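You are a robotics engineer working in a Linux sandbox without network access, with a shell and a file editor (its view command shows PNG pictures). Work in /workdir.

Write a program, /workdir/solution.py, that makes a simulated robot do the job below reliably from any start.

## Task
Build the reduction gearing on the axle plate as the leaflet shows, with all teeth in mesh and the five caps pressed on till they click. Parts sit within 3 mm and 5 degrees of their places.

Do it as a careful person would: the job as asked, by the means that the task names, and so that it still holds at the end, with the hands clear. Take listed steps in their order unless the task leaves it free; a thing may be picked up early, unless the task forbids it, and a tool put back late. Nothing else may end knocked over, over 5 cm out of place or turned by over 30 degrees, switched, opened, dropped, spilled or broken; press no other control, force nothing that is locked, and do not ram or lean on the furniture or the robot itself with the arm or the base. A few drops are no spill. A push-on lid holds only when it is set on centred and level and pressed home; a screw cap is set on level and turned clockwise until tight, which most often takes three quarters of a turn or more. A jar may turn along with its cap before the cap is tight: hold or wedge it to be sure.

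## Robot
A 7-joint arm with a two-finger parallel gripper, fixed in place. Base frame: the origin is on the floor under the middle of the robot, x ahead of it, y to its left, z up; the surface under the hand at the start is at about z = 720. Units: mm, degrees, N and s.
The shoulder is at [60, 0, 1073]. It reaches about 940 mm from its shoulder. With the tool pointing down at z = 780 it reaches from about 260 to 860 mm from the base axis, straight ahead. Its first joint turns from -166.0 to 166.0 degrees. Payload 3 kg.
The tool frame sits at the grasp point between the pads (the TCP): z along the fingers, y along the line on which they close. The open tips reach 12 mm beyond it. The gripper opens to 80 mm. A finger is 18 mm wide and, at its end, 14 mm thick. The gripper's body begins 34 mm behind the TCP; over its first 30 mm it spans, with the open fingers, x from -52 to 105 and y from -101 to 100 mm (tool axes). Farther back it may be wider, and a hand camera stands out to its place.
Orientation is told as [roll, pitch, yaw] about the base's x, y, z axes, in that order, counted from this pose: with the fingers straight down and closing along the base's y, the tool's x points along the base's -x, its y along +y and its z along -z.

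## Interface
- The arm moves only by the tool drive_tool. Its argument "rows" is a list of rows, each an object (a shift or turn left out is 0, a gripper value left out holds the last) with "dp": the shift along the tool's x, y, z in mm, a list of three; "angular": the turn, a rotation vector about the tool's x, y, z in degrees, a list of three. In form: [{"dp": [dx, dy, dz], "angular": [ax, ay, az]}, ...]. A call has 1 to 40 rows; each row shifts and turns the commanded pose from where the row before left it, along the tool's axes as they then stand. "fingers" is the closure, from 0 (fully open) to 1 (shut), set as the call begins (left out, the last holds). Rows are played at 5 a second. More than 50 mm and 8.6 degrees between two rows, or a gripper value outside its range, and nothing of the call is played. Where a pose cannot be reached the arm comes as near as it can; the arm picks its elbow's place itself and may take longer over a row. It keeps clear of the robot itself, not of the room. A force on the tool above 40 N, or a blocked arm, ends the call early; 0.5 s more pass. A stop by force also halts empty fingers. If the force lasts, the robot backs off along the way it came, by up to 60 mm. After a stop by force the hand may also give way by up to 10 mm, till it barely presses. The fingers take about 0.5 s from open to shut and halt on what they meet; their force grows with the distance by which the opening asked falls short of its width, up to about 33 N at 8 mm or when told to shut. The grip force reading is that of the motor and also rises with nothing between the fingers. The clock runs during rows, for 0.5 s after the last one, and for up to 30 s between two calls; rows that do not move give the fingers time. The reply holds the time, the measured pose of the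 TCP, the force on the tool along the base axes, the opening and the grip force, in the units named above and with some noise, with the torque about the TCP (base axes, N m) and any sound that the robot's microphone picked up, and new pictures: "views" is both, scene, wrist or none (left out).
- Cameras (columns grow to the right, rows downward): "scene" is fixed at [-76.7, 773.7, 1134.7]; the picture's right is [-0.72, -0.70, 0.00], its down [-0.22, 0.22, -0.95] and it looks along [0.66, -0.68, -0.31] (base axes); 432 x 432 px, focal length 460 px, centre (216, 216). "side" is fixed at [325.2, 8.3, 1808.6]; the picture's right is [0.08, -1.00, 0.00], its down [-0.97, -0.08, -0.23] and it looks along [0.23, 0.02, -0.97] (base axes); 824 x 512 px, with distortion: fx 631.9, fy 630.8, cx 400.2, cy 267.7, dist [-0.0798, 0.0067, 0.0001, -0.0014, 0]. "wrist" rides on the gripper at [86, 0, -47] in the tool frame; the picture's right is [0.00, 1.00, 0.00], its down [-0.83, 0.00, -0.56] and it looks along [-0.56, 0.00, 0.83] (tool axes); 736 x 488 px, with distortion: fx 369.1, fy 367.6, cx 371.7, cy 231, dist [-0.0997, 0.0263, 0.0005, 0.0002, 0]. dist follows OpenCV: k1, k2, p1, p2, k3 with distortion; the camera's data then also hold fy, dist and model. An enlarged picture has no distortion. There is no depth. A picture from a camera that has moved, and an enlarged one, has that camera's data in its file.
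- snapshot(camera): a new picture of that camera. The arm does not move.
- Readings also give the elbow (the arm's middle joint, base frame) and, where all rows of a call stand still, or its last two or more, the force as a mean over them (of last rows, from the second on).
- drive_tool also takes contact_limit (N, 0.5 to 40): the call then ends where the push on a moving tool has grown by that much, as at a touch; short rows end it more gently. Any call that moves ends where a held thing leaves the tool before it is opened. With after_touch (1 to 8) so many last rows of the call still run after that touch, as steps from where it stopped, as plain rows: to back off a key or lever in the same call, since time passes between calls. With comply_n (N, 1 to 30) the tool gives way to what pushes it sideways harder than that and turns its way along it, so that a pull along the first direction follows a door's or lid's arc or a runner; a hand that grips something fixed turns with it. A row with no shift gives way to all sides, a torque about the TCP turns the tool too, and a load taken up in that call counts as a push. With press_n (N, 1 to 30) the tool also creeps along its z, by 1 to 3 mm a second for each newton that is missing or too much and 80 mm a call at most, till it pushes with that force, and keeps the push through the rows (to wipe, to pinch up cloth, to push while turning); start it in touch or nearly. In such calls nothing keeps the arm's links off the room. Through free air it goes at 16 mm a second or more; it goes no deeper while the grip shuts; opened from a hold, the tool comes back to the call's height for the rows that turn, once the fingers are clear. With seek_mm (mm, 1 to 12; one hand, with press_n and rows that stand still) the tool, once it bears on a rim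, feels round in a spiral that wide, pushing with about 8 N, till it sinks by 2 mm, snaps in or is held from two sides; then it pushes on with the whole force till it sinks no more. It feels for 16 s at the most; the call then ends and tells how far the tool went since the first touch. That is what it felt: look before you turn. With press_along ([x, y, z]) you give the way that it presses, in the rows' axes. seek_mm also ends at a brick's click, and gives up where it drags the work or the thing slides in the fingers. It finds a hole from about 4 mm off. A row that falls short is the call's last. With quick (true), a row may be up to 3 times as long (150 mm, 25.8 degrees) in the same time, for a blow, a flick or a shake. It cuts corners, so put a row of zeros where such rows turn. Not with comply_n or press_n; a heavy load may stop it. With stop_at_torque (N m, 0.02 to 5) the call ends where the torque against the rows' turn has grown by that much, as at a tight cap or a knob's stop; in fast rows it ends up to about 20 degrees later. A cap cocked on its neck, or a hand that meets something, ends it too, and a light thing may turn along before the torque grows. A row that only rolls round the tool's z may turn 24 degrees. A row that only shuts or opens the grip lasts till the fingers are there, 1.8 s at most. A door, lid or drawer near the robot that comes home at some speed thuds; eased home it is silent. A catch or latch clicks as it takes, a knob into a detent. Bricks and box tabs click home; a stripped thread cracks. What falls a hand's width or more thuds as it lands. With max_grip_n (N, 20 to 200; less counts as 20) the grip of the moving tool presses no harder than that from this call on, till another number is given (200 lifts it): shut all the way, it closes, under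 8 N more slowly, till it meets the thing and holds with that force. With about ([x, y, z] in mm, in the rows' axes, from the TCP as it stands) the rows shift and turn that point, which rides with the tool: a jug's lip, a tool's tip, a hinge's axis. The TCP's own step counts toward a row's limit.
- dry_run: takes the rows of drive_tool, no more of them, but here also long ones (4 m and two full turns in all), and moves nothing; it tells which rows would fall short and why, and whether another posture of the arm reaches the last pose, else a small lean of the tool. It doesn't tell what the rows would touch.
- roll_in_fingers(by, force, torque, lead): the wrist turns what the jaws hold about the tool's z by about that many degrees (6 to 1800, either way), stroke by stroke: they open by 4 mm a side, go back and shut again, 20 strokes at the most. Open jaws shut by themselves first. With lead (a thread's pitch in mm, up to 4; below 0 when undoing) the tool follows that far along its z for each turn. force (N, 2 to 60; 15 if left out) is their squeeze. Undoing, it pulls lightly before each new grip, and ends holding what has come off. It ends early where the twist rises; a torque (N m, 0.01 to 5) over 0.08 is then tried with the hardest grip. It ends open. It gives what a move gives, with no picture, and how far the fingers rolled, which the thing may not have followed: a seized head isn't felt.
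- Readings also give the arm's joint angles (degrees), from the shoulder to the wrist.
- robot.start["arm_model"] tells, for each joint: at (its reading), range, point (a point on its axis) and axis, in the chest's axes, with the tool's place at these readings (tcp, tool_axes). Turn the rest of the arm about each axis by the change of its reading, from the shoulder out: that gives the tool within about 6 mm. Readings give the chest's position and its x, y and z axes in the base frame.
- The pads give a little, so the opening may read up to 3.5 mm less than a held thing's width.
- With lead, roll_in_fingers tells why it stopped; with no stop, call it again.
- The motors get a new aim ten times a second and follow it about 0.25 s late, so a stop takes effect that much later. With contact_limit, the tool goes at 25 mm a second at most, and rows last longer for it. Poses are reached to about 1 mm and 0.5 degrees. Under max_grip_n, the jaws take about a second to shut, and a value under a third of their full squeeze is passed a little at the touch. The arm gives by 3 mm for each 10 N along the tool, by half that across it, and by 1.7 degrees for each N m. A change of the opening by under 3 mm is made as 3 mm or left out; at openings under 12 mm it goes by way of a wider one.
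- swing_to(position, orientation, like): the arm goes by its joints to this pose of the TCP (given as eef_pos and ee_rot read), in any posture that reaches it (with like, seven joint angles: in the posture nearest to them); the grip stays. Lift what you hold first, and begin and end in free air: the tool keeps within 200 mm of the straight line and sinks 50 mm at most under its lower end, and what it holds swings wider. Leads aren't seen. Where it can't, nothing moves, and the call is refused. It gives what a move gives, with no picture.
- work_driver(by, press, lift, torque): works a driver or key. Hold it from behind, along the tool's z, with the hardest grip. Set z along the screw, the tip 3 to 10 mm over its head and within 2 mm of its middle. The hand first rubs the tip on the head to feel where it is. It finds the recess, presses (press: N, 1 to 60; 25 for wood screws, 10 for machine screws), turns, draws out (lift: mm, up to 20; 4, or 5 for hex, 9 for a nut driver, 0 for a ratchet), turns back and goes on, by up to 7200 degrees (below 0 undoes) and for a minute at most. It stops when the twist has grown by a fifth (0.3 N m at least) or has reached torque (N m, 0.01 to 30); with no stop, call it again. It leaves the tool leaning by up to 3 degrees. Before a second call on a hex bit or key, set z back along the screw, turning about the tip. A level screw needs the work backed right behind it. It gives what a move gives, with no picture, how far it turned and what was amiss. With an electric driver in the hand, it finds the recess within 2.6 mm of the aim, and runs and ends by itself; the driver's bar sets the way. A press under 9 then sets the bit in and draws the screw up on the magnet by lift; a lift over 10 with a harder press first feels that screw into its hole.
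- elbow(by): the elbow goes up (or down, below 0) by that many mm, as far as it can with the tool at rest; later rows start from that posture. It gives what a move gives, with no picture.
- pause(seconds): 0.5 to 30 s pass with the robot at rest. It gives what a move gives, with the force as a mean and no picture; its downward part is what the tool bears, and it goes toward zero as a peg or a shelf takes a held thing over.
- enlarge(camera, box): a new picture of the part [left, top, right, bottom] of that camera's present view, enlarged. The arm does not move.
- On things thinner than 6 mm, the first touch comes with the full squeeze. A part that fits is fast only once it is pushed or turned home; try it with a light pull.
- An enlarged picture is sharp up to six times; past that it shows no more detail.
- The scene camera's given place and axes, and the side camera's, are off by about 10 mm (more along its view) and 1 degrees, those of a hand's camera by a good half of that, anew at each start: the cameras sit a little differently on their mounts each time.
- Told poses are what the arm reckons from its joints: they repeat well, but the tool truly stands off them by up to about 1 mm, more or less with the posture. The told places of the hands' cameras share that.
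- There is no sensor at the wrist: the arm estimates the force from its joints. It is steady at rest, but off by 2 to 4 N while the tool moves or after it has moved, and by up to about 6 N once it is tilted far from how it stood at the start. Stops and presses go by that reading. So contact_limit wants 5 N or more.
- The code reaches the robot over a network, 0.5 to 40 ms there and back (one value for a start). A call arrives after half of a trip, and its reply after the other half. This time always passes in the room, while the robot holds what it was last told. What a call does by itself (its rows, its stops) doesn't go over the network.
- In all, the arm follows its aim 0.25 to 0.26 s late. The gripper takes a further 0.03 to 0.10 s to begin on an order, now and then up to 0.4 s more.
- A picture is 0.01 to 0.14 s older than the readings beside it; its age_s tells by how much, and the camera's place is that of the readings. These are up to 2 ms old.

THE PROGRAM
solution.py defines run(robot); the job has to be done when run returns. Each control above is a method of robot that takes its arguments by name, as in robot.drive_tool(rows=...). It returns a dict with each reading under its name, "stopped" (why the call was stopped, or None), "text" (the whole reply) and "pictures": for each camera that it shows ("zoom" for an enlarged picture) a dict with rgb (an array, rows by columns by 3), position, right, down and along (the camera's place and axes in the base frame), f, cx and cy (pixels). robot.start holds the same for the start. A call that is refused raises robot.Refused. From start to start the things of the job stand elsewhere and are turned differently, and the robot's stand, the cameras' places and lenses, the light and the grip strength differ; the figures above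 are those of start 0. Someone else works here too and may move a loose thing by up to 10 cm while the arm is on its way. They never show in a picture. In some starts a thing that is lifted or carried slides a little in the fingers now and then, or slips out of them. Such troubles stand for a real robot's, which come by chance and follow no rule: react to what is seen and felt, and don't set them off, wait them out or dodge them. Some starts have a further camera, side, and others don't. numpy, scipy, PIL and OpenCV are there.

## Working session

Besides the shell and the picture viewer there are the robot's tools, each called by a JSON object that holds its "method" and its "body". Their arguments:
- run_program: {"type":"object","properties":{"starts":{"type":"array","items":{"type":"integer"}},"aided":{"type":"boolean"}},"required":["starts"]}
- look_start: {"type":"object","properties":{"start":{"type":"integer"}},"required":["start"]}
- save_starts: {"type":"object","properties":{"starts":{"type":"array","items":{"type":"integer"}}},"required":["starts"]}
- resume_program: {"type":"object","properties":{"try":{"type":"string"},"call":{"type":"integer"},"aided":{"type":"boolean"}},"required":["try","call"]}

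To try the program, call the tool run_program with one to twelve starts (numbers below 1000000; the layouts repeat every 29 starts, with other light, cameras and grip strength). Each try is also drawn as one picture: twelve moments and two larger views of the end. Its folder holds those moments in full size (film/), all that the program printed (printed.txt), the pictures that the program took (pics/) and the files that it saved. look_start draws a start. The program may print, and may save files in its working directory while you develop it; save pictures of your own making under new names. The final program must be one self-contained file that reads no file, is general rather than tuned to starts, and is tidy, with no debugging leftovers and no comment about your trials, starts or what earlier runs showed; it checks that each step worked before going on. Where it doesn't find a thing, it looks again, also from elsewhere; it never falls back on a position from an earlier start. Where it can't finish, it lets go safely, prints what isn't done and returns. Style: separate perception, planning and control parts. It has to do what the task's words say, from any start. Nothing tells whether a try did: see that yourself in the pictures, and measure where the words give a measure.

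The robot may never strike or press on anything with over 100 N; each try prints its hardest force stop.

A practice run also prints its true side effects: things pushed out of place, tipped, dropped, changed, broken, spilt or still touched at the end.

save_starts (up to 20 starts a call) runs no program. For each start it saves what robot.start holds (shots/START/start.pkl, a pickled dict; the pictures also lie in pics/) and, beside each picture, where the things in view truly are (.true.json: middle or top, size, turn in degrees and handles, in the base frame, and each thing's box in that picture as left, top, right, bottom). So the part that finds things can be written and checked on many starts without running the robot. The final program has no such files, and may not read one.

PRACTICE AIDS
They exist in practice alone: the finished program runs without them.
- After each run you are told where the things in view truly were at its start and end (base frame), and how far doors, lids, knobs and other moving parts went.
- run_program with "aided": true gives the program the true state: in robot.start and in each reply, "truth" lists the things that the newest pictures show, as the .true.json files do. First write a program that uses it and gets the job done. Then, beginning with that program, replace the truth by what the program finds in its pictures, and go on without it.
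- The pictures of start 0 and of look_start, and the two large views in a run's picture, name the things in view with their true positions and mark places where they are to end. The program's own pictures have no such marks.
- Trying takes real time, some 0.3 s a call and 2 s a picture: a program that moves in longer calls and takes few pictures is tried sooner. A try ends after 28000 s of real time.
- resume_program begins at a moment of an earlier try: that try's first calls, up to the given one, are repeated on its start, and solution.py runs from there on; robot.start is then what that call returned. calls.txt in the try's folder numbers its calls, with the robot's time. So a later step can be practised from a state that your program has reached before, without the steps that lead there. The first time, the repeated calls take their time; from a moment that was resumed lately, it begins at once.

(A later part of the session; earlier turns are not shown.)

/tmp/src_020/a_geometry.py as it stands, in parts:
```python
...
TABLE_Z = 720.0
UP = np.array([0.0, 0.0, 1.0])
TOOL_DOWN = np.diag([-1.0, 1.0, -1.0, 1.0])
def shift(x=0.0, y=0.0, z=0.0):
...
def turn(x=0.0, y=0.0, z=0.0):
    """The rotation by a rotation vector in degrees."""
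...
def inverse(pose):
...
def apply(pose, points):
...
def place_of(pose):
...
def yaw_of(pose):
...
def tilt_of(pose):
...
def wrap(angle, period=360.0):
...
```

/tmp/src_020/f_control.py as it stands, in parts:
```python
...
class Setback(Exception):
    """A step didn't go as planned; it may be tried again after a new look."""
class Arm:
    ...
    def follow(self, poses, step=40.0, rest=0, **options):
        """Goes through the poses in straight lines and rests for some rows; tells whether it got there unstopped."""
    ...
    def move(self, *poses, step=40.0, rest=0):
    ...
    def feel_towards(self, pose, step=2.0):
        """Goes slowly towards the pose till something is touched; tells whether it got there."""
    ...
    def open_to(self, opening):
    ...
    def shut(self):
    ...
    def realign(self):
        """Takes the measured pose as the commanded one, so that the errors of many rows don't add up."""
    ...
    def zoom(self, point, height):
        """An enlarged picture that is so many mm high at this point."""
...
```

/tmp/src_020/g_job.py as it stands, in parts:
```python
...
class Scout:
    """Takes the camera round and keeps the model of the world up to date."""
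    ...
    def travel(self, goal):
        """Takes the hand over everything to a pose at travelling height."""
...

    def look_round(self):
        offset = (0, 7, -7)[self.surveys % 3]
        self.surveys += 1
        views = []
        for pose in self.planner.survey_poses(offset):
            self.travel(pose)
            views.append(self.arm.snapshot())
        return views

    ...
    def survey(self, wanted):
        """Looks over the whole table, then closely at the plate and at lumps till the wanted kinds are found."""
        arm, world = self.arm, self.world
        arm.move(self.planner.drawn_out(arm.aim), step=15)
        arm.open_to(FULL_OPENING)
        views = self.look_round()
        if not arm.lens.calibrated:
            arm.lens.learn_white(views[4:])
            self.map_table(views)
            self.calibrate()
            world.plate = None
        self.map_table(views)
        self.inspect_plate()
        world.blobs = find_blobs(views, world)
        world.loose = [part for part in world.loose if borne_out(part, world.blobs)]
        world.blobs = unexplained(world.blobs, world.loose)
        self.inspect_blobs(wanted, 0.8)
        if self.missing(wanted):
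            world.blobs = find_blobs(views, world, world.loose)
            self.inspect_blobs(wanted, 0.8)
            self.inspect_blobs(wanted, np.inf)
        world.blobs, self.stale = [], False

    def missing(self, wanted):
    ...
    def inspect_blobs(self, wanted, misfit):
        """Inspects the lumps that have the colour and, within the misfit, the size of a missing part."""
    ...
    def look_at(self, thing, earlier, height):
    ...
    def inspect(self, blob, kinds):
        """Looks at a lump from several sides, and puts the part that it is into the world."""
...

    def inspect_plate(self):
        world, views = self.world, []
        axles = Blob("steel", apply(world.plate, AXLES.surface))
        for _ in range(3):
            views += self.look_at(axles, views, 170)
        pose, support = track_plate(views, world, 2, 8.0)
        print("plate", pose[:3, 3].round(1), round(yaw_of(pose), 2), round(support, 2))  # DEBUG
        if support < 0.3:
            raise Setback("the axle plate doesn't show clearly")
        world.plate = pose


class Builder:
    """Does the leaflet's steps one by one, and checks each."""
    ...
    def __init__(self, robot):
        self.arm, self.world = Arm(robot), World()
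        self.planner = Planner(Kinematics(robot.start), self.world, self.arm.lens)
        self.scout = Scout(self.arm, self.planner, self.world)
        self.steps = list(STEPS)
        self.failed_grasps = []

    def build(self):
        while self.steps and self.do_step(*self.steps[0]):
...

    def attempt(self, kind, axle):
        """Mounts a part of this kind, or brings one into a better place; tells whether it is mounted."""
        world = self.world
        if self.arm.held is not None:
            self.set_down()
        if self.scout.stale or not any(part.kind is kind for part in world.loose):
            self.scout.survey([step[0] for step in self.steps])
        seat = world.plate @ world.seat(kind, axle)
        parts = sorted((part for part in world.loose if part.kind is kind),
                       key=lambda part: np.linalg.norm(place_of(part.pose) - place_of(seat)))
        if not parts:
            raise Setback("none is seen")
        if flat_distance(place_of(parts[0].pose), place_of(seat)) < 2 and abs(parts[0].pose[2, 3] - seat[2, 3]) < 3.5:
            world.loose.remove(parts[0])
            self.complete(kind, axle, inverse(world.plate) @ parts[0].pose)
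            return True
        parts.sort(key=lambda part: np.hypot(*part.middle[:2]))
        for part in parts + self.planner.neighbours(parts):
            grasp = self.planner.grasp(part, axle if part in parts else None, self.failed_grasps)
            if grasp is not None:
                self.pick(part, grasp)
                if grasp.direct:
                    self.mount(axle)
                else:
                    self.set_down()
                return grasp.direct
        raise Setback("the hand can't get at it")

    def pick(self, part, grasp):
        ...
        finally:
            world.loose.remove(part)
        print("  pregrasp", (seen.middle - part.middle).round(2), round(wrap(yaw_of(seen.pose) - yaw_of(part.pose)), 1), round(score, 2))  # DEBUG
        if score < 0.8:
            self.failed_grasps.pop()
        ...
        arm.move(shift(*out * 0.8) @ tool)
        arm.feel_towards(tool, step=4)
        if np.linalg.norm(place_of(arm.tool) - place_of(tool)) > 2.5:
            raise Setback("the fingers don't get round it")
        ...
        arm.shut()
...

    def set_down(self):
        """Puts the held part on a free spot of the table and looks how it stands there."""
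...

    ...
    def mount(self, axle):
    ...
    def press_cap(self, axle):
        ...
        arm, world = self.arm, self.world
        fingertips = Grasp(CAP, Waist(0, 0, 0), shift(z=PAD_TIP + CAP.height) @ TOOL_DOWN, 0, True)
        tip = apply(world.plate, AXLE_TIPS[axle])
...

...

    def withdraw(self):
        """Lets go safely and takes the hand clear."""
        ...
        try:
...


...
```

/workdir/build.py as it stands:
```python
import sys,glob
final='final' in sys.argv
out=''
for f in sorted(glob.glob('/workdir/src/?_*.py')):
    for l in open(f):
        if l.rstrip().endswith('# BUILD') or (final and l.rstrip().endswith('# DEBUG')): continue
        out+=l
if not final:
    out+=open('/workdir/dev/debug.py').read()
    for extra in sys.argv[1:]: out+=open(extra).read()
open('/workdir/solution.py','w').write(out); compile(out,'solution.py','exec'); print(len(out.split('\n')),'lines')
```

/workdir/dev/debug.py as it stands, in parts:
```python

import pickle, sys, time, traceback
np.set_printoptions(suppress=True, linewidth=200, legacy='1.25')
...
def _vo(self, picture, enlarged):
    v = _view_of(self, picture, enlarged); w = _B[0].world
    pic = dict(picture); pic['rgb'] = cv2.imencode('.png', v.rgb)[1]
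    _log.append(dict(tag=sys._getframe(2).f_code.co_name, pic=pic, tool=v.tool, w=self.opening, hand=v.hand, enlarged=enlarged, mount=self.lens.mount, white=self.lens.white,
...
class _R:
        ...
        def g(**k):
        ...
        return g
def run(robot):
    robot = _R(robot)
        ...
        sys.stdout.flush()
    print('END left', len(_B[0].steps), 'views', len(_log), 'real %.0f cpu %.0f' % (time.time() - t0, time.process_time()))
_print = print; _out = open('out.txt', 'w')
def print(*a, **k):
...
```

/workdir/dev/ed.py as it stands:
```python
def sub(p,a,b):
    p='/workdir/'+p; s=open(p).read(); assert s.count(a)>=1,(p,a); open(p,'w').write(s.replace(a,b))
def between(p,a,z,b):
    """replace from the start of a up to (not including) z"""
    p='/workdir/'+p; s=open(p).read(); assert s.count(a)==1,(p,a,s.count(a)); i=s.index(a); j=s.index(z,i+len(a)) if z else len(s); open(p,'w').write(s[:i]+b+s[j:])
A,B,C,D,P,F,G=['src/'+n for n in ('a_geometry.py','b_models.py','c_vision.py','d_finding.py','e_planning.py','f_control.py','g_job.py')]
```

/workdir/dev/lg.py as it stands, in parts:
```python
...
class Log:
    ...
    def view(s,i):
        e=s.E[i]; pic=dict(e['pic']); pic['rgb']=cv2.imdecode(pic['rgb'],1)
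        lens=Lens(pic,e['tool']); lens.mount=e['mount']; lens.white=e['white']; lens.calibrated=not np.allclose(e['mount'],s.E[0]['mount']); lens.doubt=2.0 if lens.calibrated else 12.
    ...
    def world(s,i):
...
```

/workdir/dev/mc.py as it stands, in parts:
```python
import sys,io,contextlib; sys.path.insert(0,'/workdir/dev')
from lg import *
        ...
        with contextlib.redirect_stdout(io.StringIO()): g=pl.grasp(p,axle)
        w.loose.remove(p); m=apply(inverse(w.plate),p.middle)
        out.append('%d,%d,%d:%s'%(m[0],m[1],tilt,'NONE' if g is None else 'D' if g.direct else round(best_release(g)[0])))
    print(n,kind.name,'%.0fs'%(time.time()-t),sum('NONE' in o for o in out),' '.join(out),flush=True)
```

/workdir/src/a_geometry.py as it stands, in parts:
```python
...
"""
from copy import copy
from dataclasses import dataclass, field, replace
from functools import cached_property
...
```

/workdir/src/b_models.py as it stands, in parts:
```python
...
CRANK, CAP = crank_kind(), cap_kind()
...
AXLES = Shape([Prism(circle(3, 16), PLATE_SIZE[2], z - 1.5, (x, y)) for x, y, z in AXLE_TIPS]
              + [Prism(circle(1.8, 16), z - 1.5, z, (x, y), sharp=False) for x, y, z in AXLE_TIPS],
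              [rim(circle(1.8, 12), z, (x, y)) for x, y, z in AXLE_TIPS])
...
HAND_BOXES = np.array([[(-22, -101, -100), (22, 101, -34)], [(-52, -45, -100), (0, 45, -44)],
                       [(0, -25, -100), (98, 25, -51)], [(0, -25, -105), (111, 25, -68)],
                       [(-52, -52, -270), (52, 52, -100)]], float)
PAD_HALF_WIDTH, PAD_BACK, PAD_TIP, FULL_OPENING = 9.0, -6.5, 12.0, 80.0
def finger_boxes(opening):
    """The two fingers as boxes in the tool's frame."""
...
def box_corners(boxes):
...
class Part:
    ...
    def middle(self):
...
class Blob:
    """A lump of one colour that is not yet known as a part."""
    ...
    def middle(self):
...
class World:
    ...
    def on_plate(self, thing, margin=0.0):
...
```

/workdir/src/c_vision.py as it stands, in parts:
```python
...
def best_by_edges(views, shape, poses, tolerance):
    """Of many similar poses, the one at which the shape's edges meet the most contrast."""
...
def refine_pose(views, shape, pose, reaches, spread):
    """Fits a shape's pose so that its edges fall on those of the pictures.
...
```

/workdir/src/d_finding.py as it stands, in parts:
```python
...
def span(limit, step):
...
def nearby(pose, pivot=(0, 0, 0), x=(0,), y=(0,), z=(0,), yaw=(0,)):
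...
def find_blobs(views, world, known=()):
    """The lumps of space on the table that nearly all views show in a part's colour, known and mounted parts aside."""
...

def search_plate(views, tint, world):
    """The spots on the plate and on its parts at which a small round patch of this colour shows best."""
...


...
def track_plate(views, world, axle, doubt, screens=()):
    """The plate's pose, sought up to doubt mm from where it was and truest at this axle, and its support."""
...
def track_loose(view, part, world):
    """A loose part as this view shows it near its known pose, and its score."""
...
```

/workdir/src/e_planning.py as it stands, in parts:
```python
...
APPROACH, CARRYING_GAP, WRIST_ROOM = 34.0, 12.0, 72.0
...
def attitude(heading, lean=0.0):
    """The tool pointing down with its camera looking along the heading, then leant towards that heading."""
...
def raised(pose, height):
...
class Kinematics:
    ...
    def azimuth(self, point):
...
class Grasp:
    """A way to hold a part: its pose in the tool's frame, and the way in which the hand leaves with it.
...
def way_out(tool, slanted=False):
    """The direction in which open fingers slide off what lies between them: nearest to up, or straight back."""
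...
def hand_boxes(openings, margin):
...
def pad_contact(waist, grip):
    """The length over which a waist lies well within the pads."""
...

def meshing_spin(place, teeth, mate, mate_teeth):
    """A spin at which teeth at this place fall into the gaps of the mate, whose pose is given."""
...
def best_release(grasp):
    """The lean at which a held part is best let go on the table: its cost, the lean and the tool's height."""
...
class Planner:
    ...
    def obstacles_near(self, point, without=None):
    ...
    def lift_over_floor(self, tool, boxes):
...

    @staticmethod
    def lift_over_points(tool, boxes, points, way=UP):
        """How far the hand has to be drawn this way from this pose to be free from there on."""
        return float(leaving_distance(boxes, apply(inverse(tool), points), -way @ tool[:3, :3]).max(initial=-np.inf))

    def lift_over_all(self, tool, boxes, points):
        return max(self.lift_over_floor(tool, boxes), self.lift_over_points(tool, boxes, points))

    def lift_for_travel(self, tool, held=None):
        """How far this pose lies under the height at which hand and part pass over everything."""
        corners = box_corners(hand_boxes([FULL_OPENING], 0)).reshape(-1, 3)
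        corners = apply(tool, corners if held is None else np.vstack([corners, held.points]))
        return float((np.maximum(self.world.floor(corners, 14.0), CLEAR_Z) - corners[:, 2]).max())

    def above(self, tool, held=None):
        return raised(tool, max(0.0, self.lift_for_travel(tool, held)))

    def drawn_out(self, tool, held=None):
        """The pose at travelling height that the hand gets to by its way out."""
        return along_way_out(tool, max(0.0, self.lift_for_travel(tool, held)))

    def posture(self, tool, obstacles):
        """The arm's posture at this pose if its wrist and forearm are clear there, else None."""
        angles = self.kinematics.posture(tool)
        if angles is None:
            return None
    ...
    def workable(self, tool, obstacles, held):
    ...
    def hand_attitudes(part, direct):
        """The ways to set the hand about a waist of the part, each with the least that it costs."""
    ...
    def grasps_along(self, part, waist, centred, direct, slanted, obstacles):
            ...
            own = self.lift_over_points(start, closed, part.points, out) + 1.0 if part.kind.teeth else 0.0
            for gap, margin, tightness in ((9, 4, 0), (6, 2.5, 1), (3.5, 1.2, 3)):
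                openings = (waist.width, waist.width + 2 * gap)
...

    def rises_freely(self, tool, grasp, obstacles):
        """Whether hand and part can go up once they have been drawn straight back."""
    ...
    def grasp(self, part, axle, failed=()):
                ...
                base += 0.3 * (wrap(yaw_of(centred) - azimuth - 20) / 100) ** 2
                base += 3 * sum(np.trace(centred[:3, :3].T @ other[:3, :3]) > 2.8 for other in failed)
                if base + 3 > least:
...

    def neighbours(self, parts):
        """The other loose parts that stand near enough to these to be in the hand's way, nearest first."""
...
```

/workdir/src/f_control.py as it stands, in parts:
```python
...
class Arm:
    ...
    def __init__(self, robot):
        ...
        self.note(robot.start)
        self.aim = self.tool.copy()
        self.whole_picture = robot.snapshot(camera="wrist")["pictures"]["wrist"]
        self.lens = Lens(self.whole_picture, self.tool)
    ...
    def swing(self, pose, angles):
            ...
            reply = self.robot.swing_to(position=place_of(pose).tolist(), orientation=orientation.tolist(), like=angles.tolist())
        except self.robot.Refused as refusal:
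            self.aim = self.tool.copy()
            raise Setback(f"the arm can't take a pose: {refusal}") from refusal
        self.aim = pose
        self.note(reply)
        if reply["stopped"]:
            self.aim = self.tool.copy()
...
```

```bash
cd /workdir && cat > /tmp/e.py <<'E'
import sys; sys.path.insert(0,'/workdir/dev')
from ed import *
between(P,'''            for gap, margin, tightness in''','''    def rises_freely''','''            for gap, margin, tightness in ((3.5, 1.2, 3), (6, 2.5, 1), (9, 4, 0)):
                openings = (waist.width, waist.width + 2 * gap)
                floor = (self.lift_over_floor(start, hand_boxes(openings, 1.0)) + 0.8) / out[2]
                lift = max(0.0, own, floor, self.lift_over_points(start, hand_boxes(openings, margin), obstacles, out))
                tool = shift(*out * lift) @ start
                grasp = Grasp(part.kind, waist, inverse(tool) @ part.pose, openings[1], direct, slanted)
                contact = pad_contact(waist, grasp.grip)
                if contact <= (4.5 if direct else 2.5) or (slanted and not self.rises_freely(tool, grasp, obstacles)):
                    break
                yield tightness + 40 / contact + 0.03 * abs(offset), grasp

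''')
sub(P,'''    def neighbours(self''','''    @staticmethod
    def touches(tool, boxes, points):
        local = apply(inverse(tool), points)
        return any(((local > low) & (local < high)).all(axis=1).any() for low, high in boxes)

    def push(self, part, failed=()):
        """The poses between which a finger of the open hand pushes a part out of a tight place, or None."""
        obstacles, boxes = self.obstacles_near(part.middle, part), hand_boxes([FULL_OPENING], 1.5)
        tree, core = KDTree(obstacles), part.middle + 0.6 * (part.points - part.middle)
        options = []
        for heading, lean, finger in product(range(0, 360, 10), (-50, -30, 0, 30, 50), finger_boxes(FULL_OPENING)[::3]):
            way = turn(z=heading)[:3, 0] * (-1 if lean < 0 else 1)
            tool = shift(*part.middle) @ attitude(heading, lean) @ shift(0, -finger[:, 1].mean(), -PAD_TIP)
            tool = raised(tool, max(-3.0, self.lift_over_floor(tool, boxes) + 1))
            start = shift(*-way * max(0.0, self.lift_over_points(tool, boxes, part.points, -way))) @ tool
            if self.lift_over_points(start, boxes, obstacles) < 0 and self.touches(tool, boxes, part.points):
                stroke = next((length for length in range(2, 30, 2) if tree.query(core + way * length)[0].min() < 1.2
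                               or self.touches(shift(*way * (length + 2)) @ start, boxes, obstacles)), 30)
                gain = min(tree.query(part.middle + way * stroke)[0], 22) + stroke / 4 - 8 * times_tried(start, failed)
                if stroke >= 8:
                    options.append((0.03 * abs(lean) - gain, start, shift(*way * stroke) @ start))
        options.sort(key=lambda option: option[0])
        return next((poses for _, *poses in options if all(self.workable(pose, obstacles, None) for pose in poses)), None)

    def neighbours(self''')
sub(P,'''3 * sum(np.trace(centred[:3, :3].T @ other[:3, :3]) > 2.8 for other in failed)''','''3 * times_tried(centred, failed)''')
sub(P,'''def meshing_spin(''','''def times_tried(tool, failed):
    return sum(np.trace(tool[:3, :3].T @ other[:3, :3]) > 2.8 for other in failed)


def meshing_spin(''')
s=open('/workdir/dev/mc.py').read()
s=s.replace("        w.loose.remove(p); m=","        pu=pl.push(p) if g is None else None\n        w.loose.remove(p); m=")
s=s.replace("'NONE' if g is None else 'D' if g.direct else round(best_release(g)[0])))","('NONE' if pu is None else 'P%d/%d'%(np.linalg.norm(place_of(pu[1])-place_of(pu[0]))+.1,180.1-tilt_of(pu[0]))) if g is None else 'D' if g.direct else 'S'*g.slanted+str(round(best_release(g)[0]))));print(out[-1],end=' ',flush=True)")
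s=s.replace(",' '.join(out),flush",",flush")
open('/workdir/dev/mc.py','w').write(s)
E
python /tmp/e.py; export OMP_NUM_THREADS=1; (timeout 550 python dev/mc.py 019_start10 12 24 > /tmp/mc1.txt &  timeout 550 python dev/mc.py 019_start7 1,3,2,4 14 > /tmp/mc2.txt; wait); cat /tmp/mc1.txt; echo; cat /tmp/mc2.txt
```

```text
91,-22,90:NONE 21,-30,0:P8/30 4,-23,0:NONE 9,30,0:P14/0 94,1,180:S42 14,16,90:P8/30 65,-19,180:NONE 75,24,0:P8/0 -27,-31,180:53 9,25,180:P20/30 28,-30,0:P8/30 69,24,90:P10/0 -64,20,180:41 -5,-31,180:S44 -1,-25,0:NONE 76,8,90:NONE 20,-19,0:NONE 58,12,180:NONE 27,21,90:P8/30 63,16,180:NONE 85,12,180:NONE 13,18,0:P12/30 16,-22,180:NONE 53,-19,180:P12/30 12 axle cap 214s 10

91,-22,90:4 -20,-4,90:NONE 21,-30,0:0 4,-23,0:0 9,30,0:0 51,2,0:NONE 94,1,180:0 34,17,0:0 -68,1,180:0 -64,9,180:0 -29,21,0:0 14,16,90:40 44,18,90:5 65,-19,180:0 1 short spacer 85s 2
75,24,0:D -27,-31,180:0 36,19,180:0 9,25,180:0 28,-30,0:D 69,24,90:3 -64,20,180:0 -9,-11,180:0 -5,-31,180:0 -1,-25,0:D 76,8,90:P30/50 20,-19,0:0 -32,-15,90:P10/50 58,12,180:0 3 long spacer 41s 0
-9,-5,0:D 27,21,90:4 63,16,180:0 85,12,180:0 13,18,0:D 16,-22,180:0 -4,-13,180:0 53,-19,180:0 -34,21,0:D 97,16,180:0 37,-7,0:0 -72,0,180:0 83,-30,180:0 99,-15,0:0 2 medium spacer 41s 0
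66,8,0:D 58,-30,90:40 75,14,90:3 93,2,90:40 17,7,0:D 91,-22,0:D 50,-14,180:0 -66,-20,0:D 3,29,90:36 64,10,90:P30/30 -71,-24,90:40 -24,-25,90:3 44,-21,0:D -71,-26,90:3 4 extra long spacer 28s 0
```

```bash
cd /workdir && export OMP_NUM_THREADS=1; sed 's/^L=Log/Planner.workable=lambda *a: True\nL=Log/' dev/mc.py > /tmp/mcw.py; python - <<'E'
import sys; sys.path.insert(0,'/workdir/dev')
from lg import *
for r in ('019_start10','019_start7','019_start6'):
    w=Log(r).world(60); print(w.plate[:3,3],yaw_of(w.plate),w.leaflet[:3,3])
E
(timeout 550 python /tmp/mcw.py 019_start10 12 24 > /tmp/mc1.txt &  timeout 550 python /tmp/mcw.py 019_start7 1 6 > /tmp/mc2.txt; wait); cat /tmp/mc1.txt; echo; cat /tmp/mc2.txt
```

```text
[500.57347151 171.59194262 720.42114375] -193.07153896611868 [791.15432235 167.27890463 720.        ]
[648.14084009 113.63687316 720.09279018] -88.67383481120797 [840.98709453 164.6094426  720.        ]
[602.56277812 143.66086695 719.9358601 ] -84.96753728248572 [823.95712558 193.30221027 720.        ]
91,-22,90:NONE 21,-30,0:P8/30 4,-23,0:NONE 9,30,0:P14/0 94,1,180:S42 14,16,90:P8/30 65,-19,180:NONE 75,24,0:S1 -27,-31,180:48 9,25,180:P20/30 28,-30,0:P8/30 69,24,90:S41 -64,20,180:41 -5,-31,180:S44 -1,-25,0:NONE 76,8,90:NONE 20,-19,0:NONE 58,12,180:NONE 27,21,90:P8/30 63,16,180:P8/30 85,12,180:S42 13,18,0:P12/30 16,-22,180:NONE 53,-19,180:P12/30 12 axle cap 218s 8

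91,-22,90:4 -20,-4,90:P8/50 21,-30,0:0 4,-23,0:0 9,30,0:0 51,2,0:NONE 1 short spacer 40s 1
```

```bash
cd /workdir && cat > /tmp/e.py <<'E'
import sys; sys.path.insert(0,'/workdir/dev')
from ed import *
between(P,'''    def push(self, part''','''    def neighbours(self''','''    def pushes(self, part, obstacles):
        """The poses between which a finger of the open hand can push the part, each pair with its gain."""
        boxes, tree = hand_boxes([FULL_OPENING], 1.5), KDTree(obstacles)
        core = part.middle + 0.6 * (part.points - part.middle)
        for heading, lean, finger in product(range(0, 360, 10), (0, 25, 40, 55), finger_boxes(FULL_OPENING)[::3]):
            tool = shift(*part.middle) @ attitude(heading, lean) @ shift(lean / 8, -finger[:, 1].mean(), -PAD_TIP)
            tool = raised(tool, max(-3.0, self.lift_over_floor(tool, boxes) + 0.5))
            for way in (turn(z=heading + quarter)[:3, 0] for quarter in range(0, 360, 90)):
                start = shift(*-way * max(0.0, self.lift_over_points(tool, boxes, part.points, -way))) @ tool
                if self.lift_over_points(start, boxes, obstacles, way_out(start, True)) > 0:
                    continue
                stroke = next((length for length in range(2, 30, 2) if tree.query(core + way * length)[0].min() < 1.2
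                               or self.touches(shift(*way * (length + 2)) @ start, boxes, obstacles)), 30)
                if stroke >= 8 and self.rises_freely(start, boxes, obstacles):
                    room = min(tree.query(part.middle + way * stroke + UP * 10)[0], 22)
                    yield room + stroke / 4 - 0.03 * lean, start, shift(*way * stroke) @ start

    def push(self, part, failed):
        """The best two poses between which to push a part out of a tight place, or None."""
        obstacles = self.obstacles_near(part.middle, part)
        options = sorted(self.pushes(part, obstacles), key=lambda push: 8 * times_tried(push[1], failed) - push[0])
        return next((ends for _, *ends in options if all(self.workable(end, obstacles, None) for end in ends)), None)

''')
between(P,'''    def rises_freely(self''','''    def overhung''','''    def rises_freely(self, tool, boxes, obstacles):
        """Whether the hand can go up once it has been drawn straight back."""
        return self.lift_over_points(tool @ shift(z=-APPROACH), boxes, obstacles) < 0

''')
between(P,'''                floor = (self.lift_over_floor(start''','''                yield tightness''','''                boxes = hand_boxes(openings, margin)
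                floor = (self.lift_over_floor(start, hand_boxes(openings, 1.0)) + 0.8) / out[2]
                tool = shift(*out * max(0.0, own, floor, self.lift_over_points(start, boxes, obstacles, out))) @ start
                grasp = Grasp(part.kind, waist, inverse(tool) @ part.pose, openings[1], direct, slanted)
                contact = pad_contact(waist, grasp.grip)
                if contact <= (4.5 if direct else 2.5):
                    break
                if slanted and not self.rises_freely(tool, np.vstack([boxes, grasp.box]), obstacles):
                    break
''')
E
python /tmp/e.py; export OMP_NUM_THREADS=1; (timeout 550 python dev/mc.py 019_start10 12 24 > /tmp/mc1.txt &  timeout 550 python dev/mc.py 019_start7 1,0,3 14 > /tmp/mc2.txt; wait); cat /tmp/mc1.txt; echo; cat /tmp/mc2.txt
```

```text
91,-22,90:4 Traceback (most recent call last):
  File "/workdir/dev/mc.py", line 17, in <module>
    pu=pl.push(p) if g is None else None
       ~~~~~~~^^^
TypeError: Planner.push() missing 1 required positional argument: 'failed'
Traceback (most recent call last):
  File "/workdir/dev/mc.py", line 17, in <module>
    pu=pl.push(p) if g is None else None
       ~~~~~~~^^^
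TypeError: Planner.push() missing 1 required positional argument: 'failed'
```

```bash
cd /workdir && sed -i 's/pl.push(p)/pl.push(p,())/' dev/mc.py; export OMP_NUM_THREADS=1; (timeout 550 python dev/mc.py 019_start10 12 24 > /tmp/mc1.txt &  timeout 550 python dev/mc.py 019_start7 1,0,3 14 > /tmp/mc2.txt; wait); cat /tmp/mc1.txt; echo; cat /tmp/mc2.txt
```

```text
91,-22,90:P8/40 21,-30,0:P30/55 4,-23,0:P30/55 9,30,0:P30/55 94,1,180:S42 14,16,90:P30/55 65,-19,180:NONE 75,24,0:P30/55 -27,-31,180:53 9,25,180:P30/55 28,-30,0:P30/55 69,24,90:P30/55 -64,20,180:41 -5,-31,180:S44 -1,-25,0:P30/55 76,8,90:NONE 20,-19,0:P30/55 58,12,180:NONE 27,21,90:P28/55 63,16,180:NONE 85,12,180:P14/40 13,18,0:P30/55 16,-22,180:P30/55 53,-19,180:P30/55 12 axle cap 255s 4

91,-22,90:4 -20,-4,90:P30/55 21,-30,0:0 4,-23,0:0 9,30,0:0 51,2,0:P30/55 94,1,180:0 34,17,0:0 -68,1,180:0 -64,9,180:0 -29,21,0:0 14,16,90:40 44,18,90:5 65,-19,180:0 1 short spacer 84s 0
75,24,0:D -27,-31,180:0 36,19,180:0 9,25,180:0 28,-30,0:0 69,24,90:4 -32,17,180:0 -64,20,180:0 -9,-11,180:0 -5,-31,180:0 -1,-25,0:0 76,8,90:P30/25 20,-19,0:0 -32,-15,90:P30/55 0 short spacer 82s 0
58,12,180:0 -9,-5,0:D 27,21,90:3 63,16,180:0 85,12,180:0 13,18,0:D 16,-22,180:0 53,-19,180:0 -34,21,0:D 97,16,180:0 37,-7,0:D -72,0,180:0 83,-30,180:0 99,-15,0:D 3 long spacer 26s 0
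```

```bash
cd /workdir && cat > /tmp/e.py <<'E'
import sys; sys.path.insert(0,'/workdir/dev')
from ed import *
sub(A,'from copy import copy\n','from contextlib import suppress\nfrom copy import copy\n')
sub(D,'def search_plate(','def spots_on_plate(')
between(F,'''        except self.robot.Refused as refusal:''','''        self.aim = pose
''','''        except self.robot.Refused as refusal:
            self.realign()
            if np.abs(apply(self.tool - pose, box_corners(HAND_BOXES[:1]))).max() < 4:
                return
            raise Setback(f"the arm can't take a pose: {refusal}") from refusal
''')
sub(F,'''            self.aim = self.tool.copy()
            raise Setback("the arm was''','''            self.realign()
            raise Setback("the arm was''')
sub(G,'''        self.inspect_plate()
        world.blobs = find_blobs(views, world)''','''        close_views = self.inspect_plate()
        world.blobs = find_blobs(views, world)''')
sub(G,'''        self.inspect_blobs(wanted, 0.8)
        if self.missing(wanted):
''','''        self.inspect_blobs(wanted, 0.8)
        if self.missing(wanted):
            self.search_plate(wanted, close_views)
''')
between(G,'''    def inspect_plate(self):''','''        print("plate"''','''    def look_at_plate(self, earlier=()):
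        views, axles = list(earlier), Blob("steel", apply(self.world.plate, AXLES.surface))
        for _ in range(3):
            views += self.look_at(axles, views, 170)
        return views

    def search_plate(self, wanted, views):
        """Seeks the small parts that are missing on the plate, among what is mounted there."""
        def lost():
            return [kind for kind in self.missing(wanted) if not kind.teeth]

        self.world.blobs = []
        if lost() and self.surveys > 1:
            views = self.look_at_plate(views)
            for tint in sorted({kind.tint for kind in lost()}):
                for spot in spots_on_plate(views, tint, self.world):
                    kinds = [kind for kind in lost() if kind.tint == tint]
                    if kinds:
                        self.inspect(spot, kinds)

    def inspect_plate(self):
        """Measures where the plate is from three sides; gives the views."""
        world, views = self.world, self.look_at_plate()
        pose, support = track_plate(views, world, 2, 8.0)
''')
sub(G,'''            raise Setback("the axle plate doesn't show clearly")
        world.plate = pose
''','''            raise Setback("the axle plate doesn't show clearly")
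        world.plate = pose
        return views
''')
between(G,'''        self.failed_grasps = []

    def build''','''    def attempt(''','''        self.failures = []

    def build(self):
        while self.steps and self.persist(self.attempt, *self.steps[0]):
            self.steps.pop(0)
        if (CRANK, 0) not in self.steps and not self.persist(self.check_crank, CRANK, 0):
            print("Not done: turning the crank as in the leaflet.")
        self.withdraw()
        for kind, axle in self.steps:
            print(f"Not done: the {kind.name} on axle {axle + 1}.")

    def persist(self, action, kind, axle):
        """Repeats an action, with a new look after each setback, till it reports success; tells whether it did."""
        self.failures = []
        for _ in range(self.ATTEMPTS):
            print("STEP", kind.name, axle)  # DEBUG
            try:
                if action(kind, axle):
                    return True
            except (Setback, self.arm.robot.Refused, ValueError, cv2.error) as setback:
                isinstance(setback, Setback) or print(traceback.format_exc())  # DEBUG
                print(f"The {kind.name} for axle {axle + 1}: {setback}; looking again.")
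                self.scout.stale = True
        return False

''')
between(G,'''        parts.sort(key=lambda part: np.hypot(*part.middle[:2]))''','''    def set_down(''','''        parts = [part for part in parts if world.on_plate(part)] or parts
        return self.fetch(sorted(parts, key=lambda part: np.hypot(*part.middle[:2])), axle)

    def fetch(self, parts, axle):
        """Mounts the first of the parts that allows it, or else makes one easier to get; tells which it did."""
        for part in parts + self.planner.neighbours(parts):
            grasp = self.planner.grasp(part, axle if part in parts else None, self.failed_on(part))
            if grasp is not None:
                self.pick(part, grasp)
                if grasp.direct:
                    self.mount(axle)
                else:
                    self.set_down()
                return grasp.direct
            if self.world.on_plate(part) and self.push(part):
                return False
        if not any(self.push(part) for part in parts):
            raise Setback("the hand can't get at it")
        return False

    def failed_on(self, part):
        """The poses of the hand that have failed on this part where it lies."""
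        return [tool for place, tool in self.failures if np.linalg.norm(place - part.middle) < 4]

    def approach(self, part, pose, opening):
        self.failures.append((part.middle, pose))
        self.scout.travel(self.planner.above(pose))
        self.arm.open_to(opening)
        if not self.arm.feel_towards(pose, step=5):
            raise Setback("something is in the way above it")

    def push(self, part):
        """Pushes the part out of a tight place with one finger; tells whether there was a way to."""
        arm, ends = self.arm, self.planner.push(part, self.failed_on(part))
        if ends is None:
            return False
        start, end = ends
        print("  push", part.middle.round(), (place_of(end) - place_of(start)).round(), round(180 - tilt_of(start)))  # DEBUG
        self.world.loose.remove(part)
        self.scout.stale = True
        self.approach(part, start @ shift(z=-APPROACH), FULL_OPENING)
        if arm.feel_towards(start):
            arm.feel_towards(end)
            print("   at", (place_of(arm.tool) - place_of(end)).round(1))  # DEBUG
            arm.move(start, step=4)
        arm.move(start @ shift(z=-APPROACH), step=8)
        return True

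    def pick(self, part, grasp):
        """Takes hold of the part after a last look at it."""
        arm, world = self.arm, self.world
        tool, found_again = part.pose @ inverse(grasp.grip), bool(self.failed_on(part))
        out = way_out(tool, grasp.slanted) * APPROACH
        world.loose.remove(part)
        self.approach(part, shift(*out) @ tool, grasp.opening)
        seen, score = track_loose(arm.zoom(part.middle, 2 * part.kind.shape.radius + 30), part, world)
        print("  pregrasp", (seen.middle - part.middle).round(2), round(wrap(yaw_of(seen.pose) - yaw_of(part.pose)), 1), round(score, 2))  # DEBUG
        if score > 0.8:
            part = seen
        elif not (found_again or grasp.slanted):
            raise Setback("it doesn't show where it was")
        tool = part.pose @ inverse(grasp.grip)
        arm.move(shift(*out * 0.8) @ tool)
        try:
            self.close_on(part, grasp, tool)
        finally:
            if grasp.slanted:
                arm.move(shift(*out) @ tool, step=6)
        self.failures.pop()

    def close_on(self, part, grasp, tool):
        arm = self.arm
        arm.feel_towards(tool, step=4 if grasp.direct else 2.5)
        if np.linalg.norm(place_of(arm.tool) - place_of(tool)) > 2.5:
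            raise Setback("the fingers don't get round it")
        grip = inverse(arm.tool) @ part.pose
        arm.shut()
        print("  grip", arm.opening, (place_of(grip) - place_of(grasp.grip)).round(2))  # DEBUG
        if not -3.5 < arm.opening - grasp.waist.width < 1.5:
            arm.open_to(grasp.opening)
            raise Setback("the fingers didn't close on it")
        arm.held = replace(grasp, grip=shift(*(place_of(grip) - place_of(grasp.grip)) * (1, 0, 1)) @ grasp.grip)

''')
sub(G,'''        arm.feel_towards(tool, step=4)
        print("   at", (place_of(arm.tool) - place_of(tool))''','''        if arm.feel_towards(raised(tool, 4), step=4):
            arm.feel_towards(tool, step=1)
        print("   at", (place_of(arm.tool) - place_of(tool))''')
sub(G,''' @ TOOL_DOWN, 0, True)''',''' @ TOOL_DOWN, 0)''')
between(G,'''    def withdraw(self):''','''def run(robot)''','''    def check_crank(self, kind, axle):
        """Tells whether the mounted crank still points as in the leaflet, and turns it back if it doesn't."""
        arm, world = self.arm, self.world
        arm.open_to(FULL_OPENING if self.planner.lift_for_travel(arm.tool) < 0 else 36)
        crank = next(part for part in world.stacks[axle] if part.kind is kind)
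        crank.pose = track_spin(self.scout.inspect_plate(), crank, world)
        angle, home = wrap(yaw_of(crank.pose)), world.plate @ shift(*place_of(crank.pose))
        print("  crank check", round(angle, 1))  # DEBUG
        if abs(angle) < 2:
            return True
        tool = self.planner.crank_hold(world.plate @ crank.pose)
        if tool is None:
            raise Setback("the hand can't get at it")
        self.approach(crank, tool, 36)
        arm.shut()
        arm.move(home @ turn(z=-angle) @ inverse(home) @ tool, step=2)
        arm.open_to(36)
        return False

    def withdraw(self):
        """Lets go safely and takes the hand clear."""
        arm = self.arm
        if arm.held is not None:
            with suppress(Setback):
                self.set_down()
        if arm.held is not None:
            with suppress(Setback):
                arm.feel_towards(raised(arm.aim, TABLE_Z - arm.aim[2, 3]))
                arm.open_to(arm.held.opening)
        arm.follow([raised(self.planner.above(arm.aim), 60)], step=25)
        arm.open_to(FULL_OPENING)


''')
sub(G,'''        arm.open_to(FULL_OPENING if self.planner.lift_for_travel(arm.tool) < 0 else 36)
''','''        arm.open_to(36)
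        self.scout.clear_view()
''')
sub(G,'''        arm.open_to(36)
        return False
''','''        arm.open_to(36)
        return False
''')
sub(G,'''        arm.move(self.planner.drawn_out(arm.aim), step=15)
        arm.open_to(FULL_OPENING)
        views = self.look_round()''','''        self.clear_view()
        views = self.look_round()''')
sub(G,'''    def look_round(self):''','''    def clear_view(self):
        self.arm.move(self.planner.drawn_out(self.arm.aim), step=15)
        self.arm.open_to(FULL_OPENING)

    def look_round(self):''')
sub(P,'''    def neighbours(self''','''    def crank_hold(self, pose):
        """A pose in which the fingertips hold the mounted crank's lever at its hub, or None."""
        obstacles = self.obstacles_near(place_of(pose))
        tools = [raised(tool, 9) for *_, tool in self.hand_attitudes(Part(CRANK, pose), True)]
        tools.sort(key=lambda tool: abs(wrap(yaw_of(tool) - self.kinematics.azimuth(place_of(pose)) - 45)))
        return next((tool for tool in tools if self.workable(tool, obstacles, None)), None)

    def neighbours(self''')
open('/workdir/'+D,'a').write('''

def track_spin(views, part, world):
    """The pose in the plate's frame of a mounted part that may have been turned on its axle."""
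    shape, pose = part.kind.shape, world.plate @ part.pose
    for limit, step, tolerance in ((180, 2, 1.0), (6, 0.5, 0.4)):
        pose = best_by_edges(views, shape, nearby(pose, yaw=span(limit, step)), tolerance)
    pose = refine_pose(views, shape, pose, (0.8, 0.5), (1, 1, 0.5, 0, 0, 2))[0]
    return shift(*place_of(part.pose)) @ turn(z=yaw_of(pose) - yaw_of(world.plate))
''')
s=open('/workdir/dev/debug.py').read()
s=s.replace("time.process_time()))","time.process_time()), 'MB', __import__('resource').getrusage(0).ru_maxrss // 1024)")
# keep the pictures on disk, not in memory
s=s.replace("pic['rgb'] = cv2.imencode('.png', v.rgb)[1]","pic['rgb'] = 'v%04d.png' % len(_log); os.makedirs('v', exist_ok=True); cv2.imwrite('v/' + pic['rgb'], v.rgb)").replace("import pickle,","import os, pickle,")
open('/workdir/dev/debug.py','w').write(s)
sub('dev/lg.py',"pic['rgb']=cv2.imdecode(pic['rgb'],1)","pic['rgb']=cv2.imread(s.dir+'/v/'+pic['rgb']) if isinstance(pic['rgb'],str) else cv2.imdecode(pic['rgb'],1)")
E
python /tmp/e.py; python build.py; grep -n "STEP axle cap 0" -B3 runs/019_start10/out.txt; python - <<'E'
import sys; sys.path.insert(0,'/workdir/dev')
from lg import *
for r in ('10','7','6','14','12'):
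    L=Log('019_start'+r); print(r,[(i,e['tag'],e['call']) for i,e in enumerate(L.E) if sum(map(len,e['stacks']))==10][:1], len(open(L.dir+'/calls.txt').readlines()))
E
```

```text
2326 lines
126-  crank 0.3
127-#113   plate [ 0.1   0.01 -0.06] 720.1 -193.26 0.66
128-  seated [-0.03  0.04  0.07] -0.3 0.75
129:STEP axle cap 0
10 [(114, 'pick', 522)] 869
7 [(102, 'pick', 485)] 680
6 [(123, 'pick', 582)] 751
14 [(118, 'pick', 538)] 770
12 [(131, 'pick', 595)] 747
```

```bash
cd /workdir && cat > dev/drop2.py <<'E'

Builder.ATTEMPTS = 9
_rng = np.random.default_rng(int(time.time() * 1000) % 100000); _dropped = set()
_carry = Scout.carry
def _c(self, goal):
    arm, b = self.arm, _B[0]
    n = len(b.steps)
    if sys._getframe(1).f_code.co_name == 'thread' and n not in _dropped:
        _dropped.add(n)
        if _rng.random() < (0.3 if n > 10 else 0.12 if n > 5 else 0.6):
            off = self.world.plate[:3, :3] @ (_rng.uniform(-20, 20), _rng.uniform(-10, 10), 0) * _rng.choice([0.15, 1, 1])
            _carry(self, shift(*off) @ goal)
            print('DROP', arm.held.kind.name, apply(inverse(self.world.plate), place_of(arm.tool)).round())
            w = arm.held.waist.width; arm.held = None
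            arm.follow([arm.aim @ turn(*_rng.normal(size=2) * 1.5, 0) @ shift(*_rng.normal(size=2) * 1, -2)], step=1.5, fingers=1 - (w + 5) / 80)
            raise Setback('dropped for a test')
    return _carry(self, goal)
Scout.carry = _c
if _rng.random() < 0.6: Builder.point_crank = lambda self, axle: None
E
python build.py dev/drop2.py; rm -rf runs/020_*/pics runs/020_start{30,35,37,42}/log.pkl
```

```text
2345 lines
```

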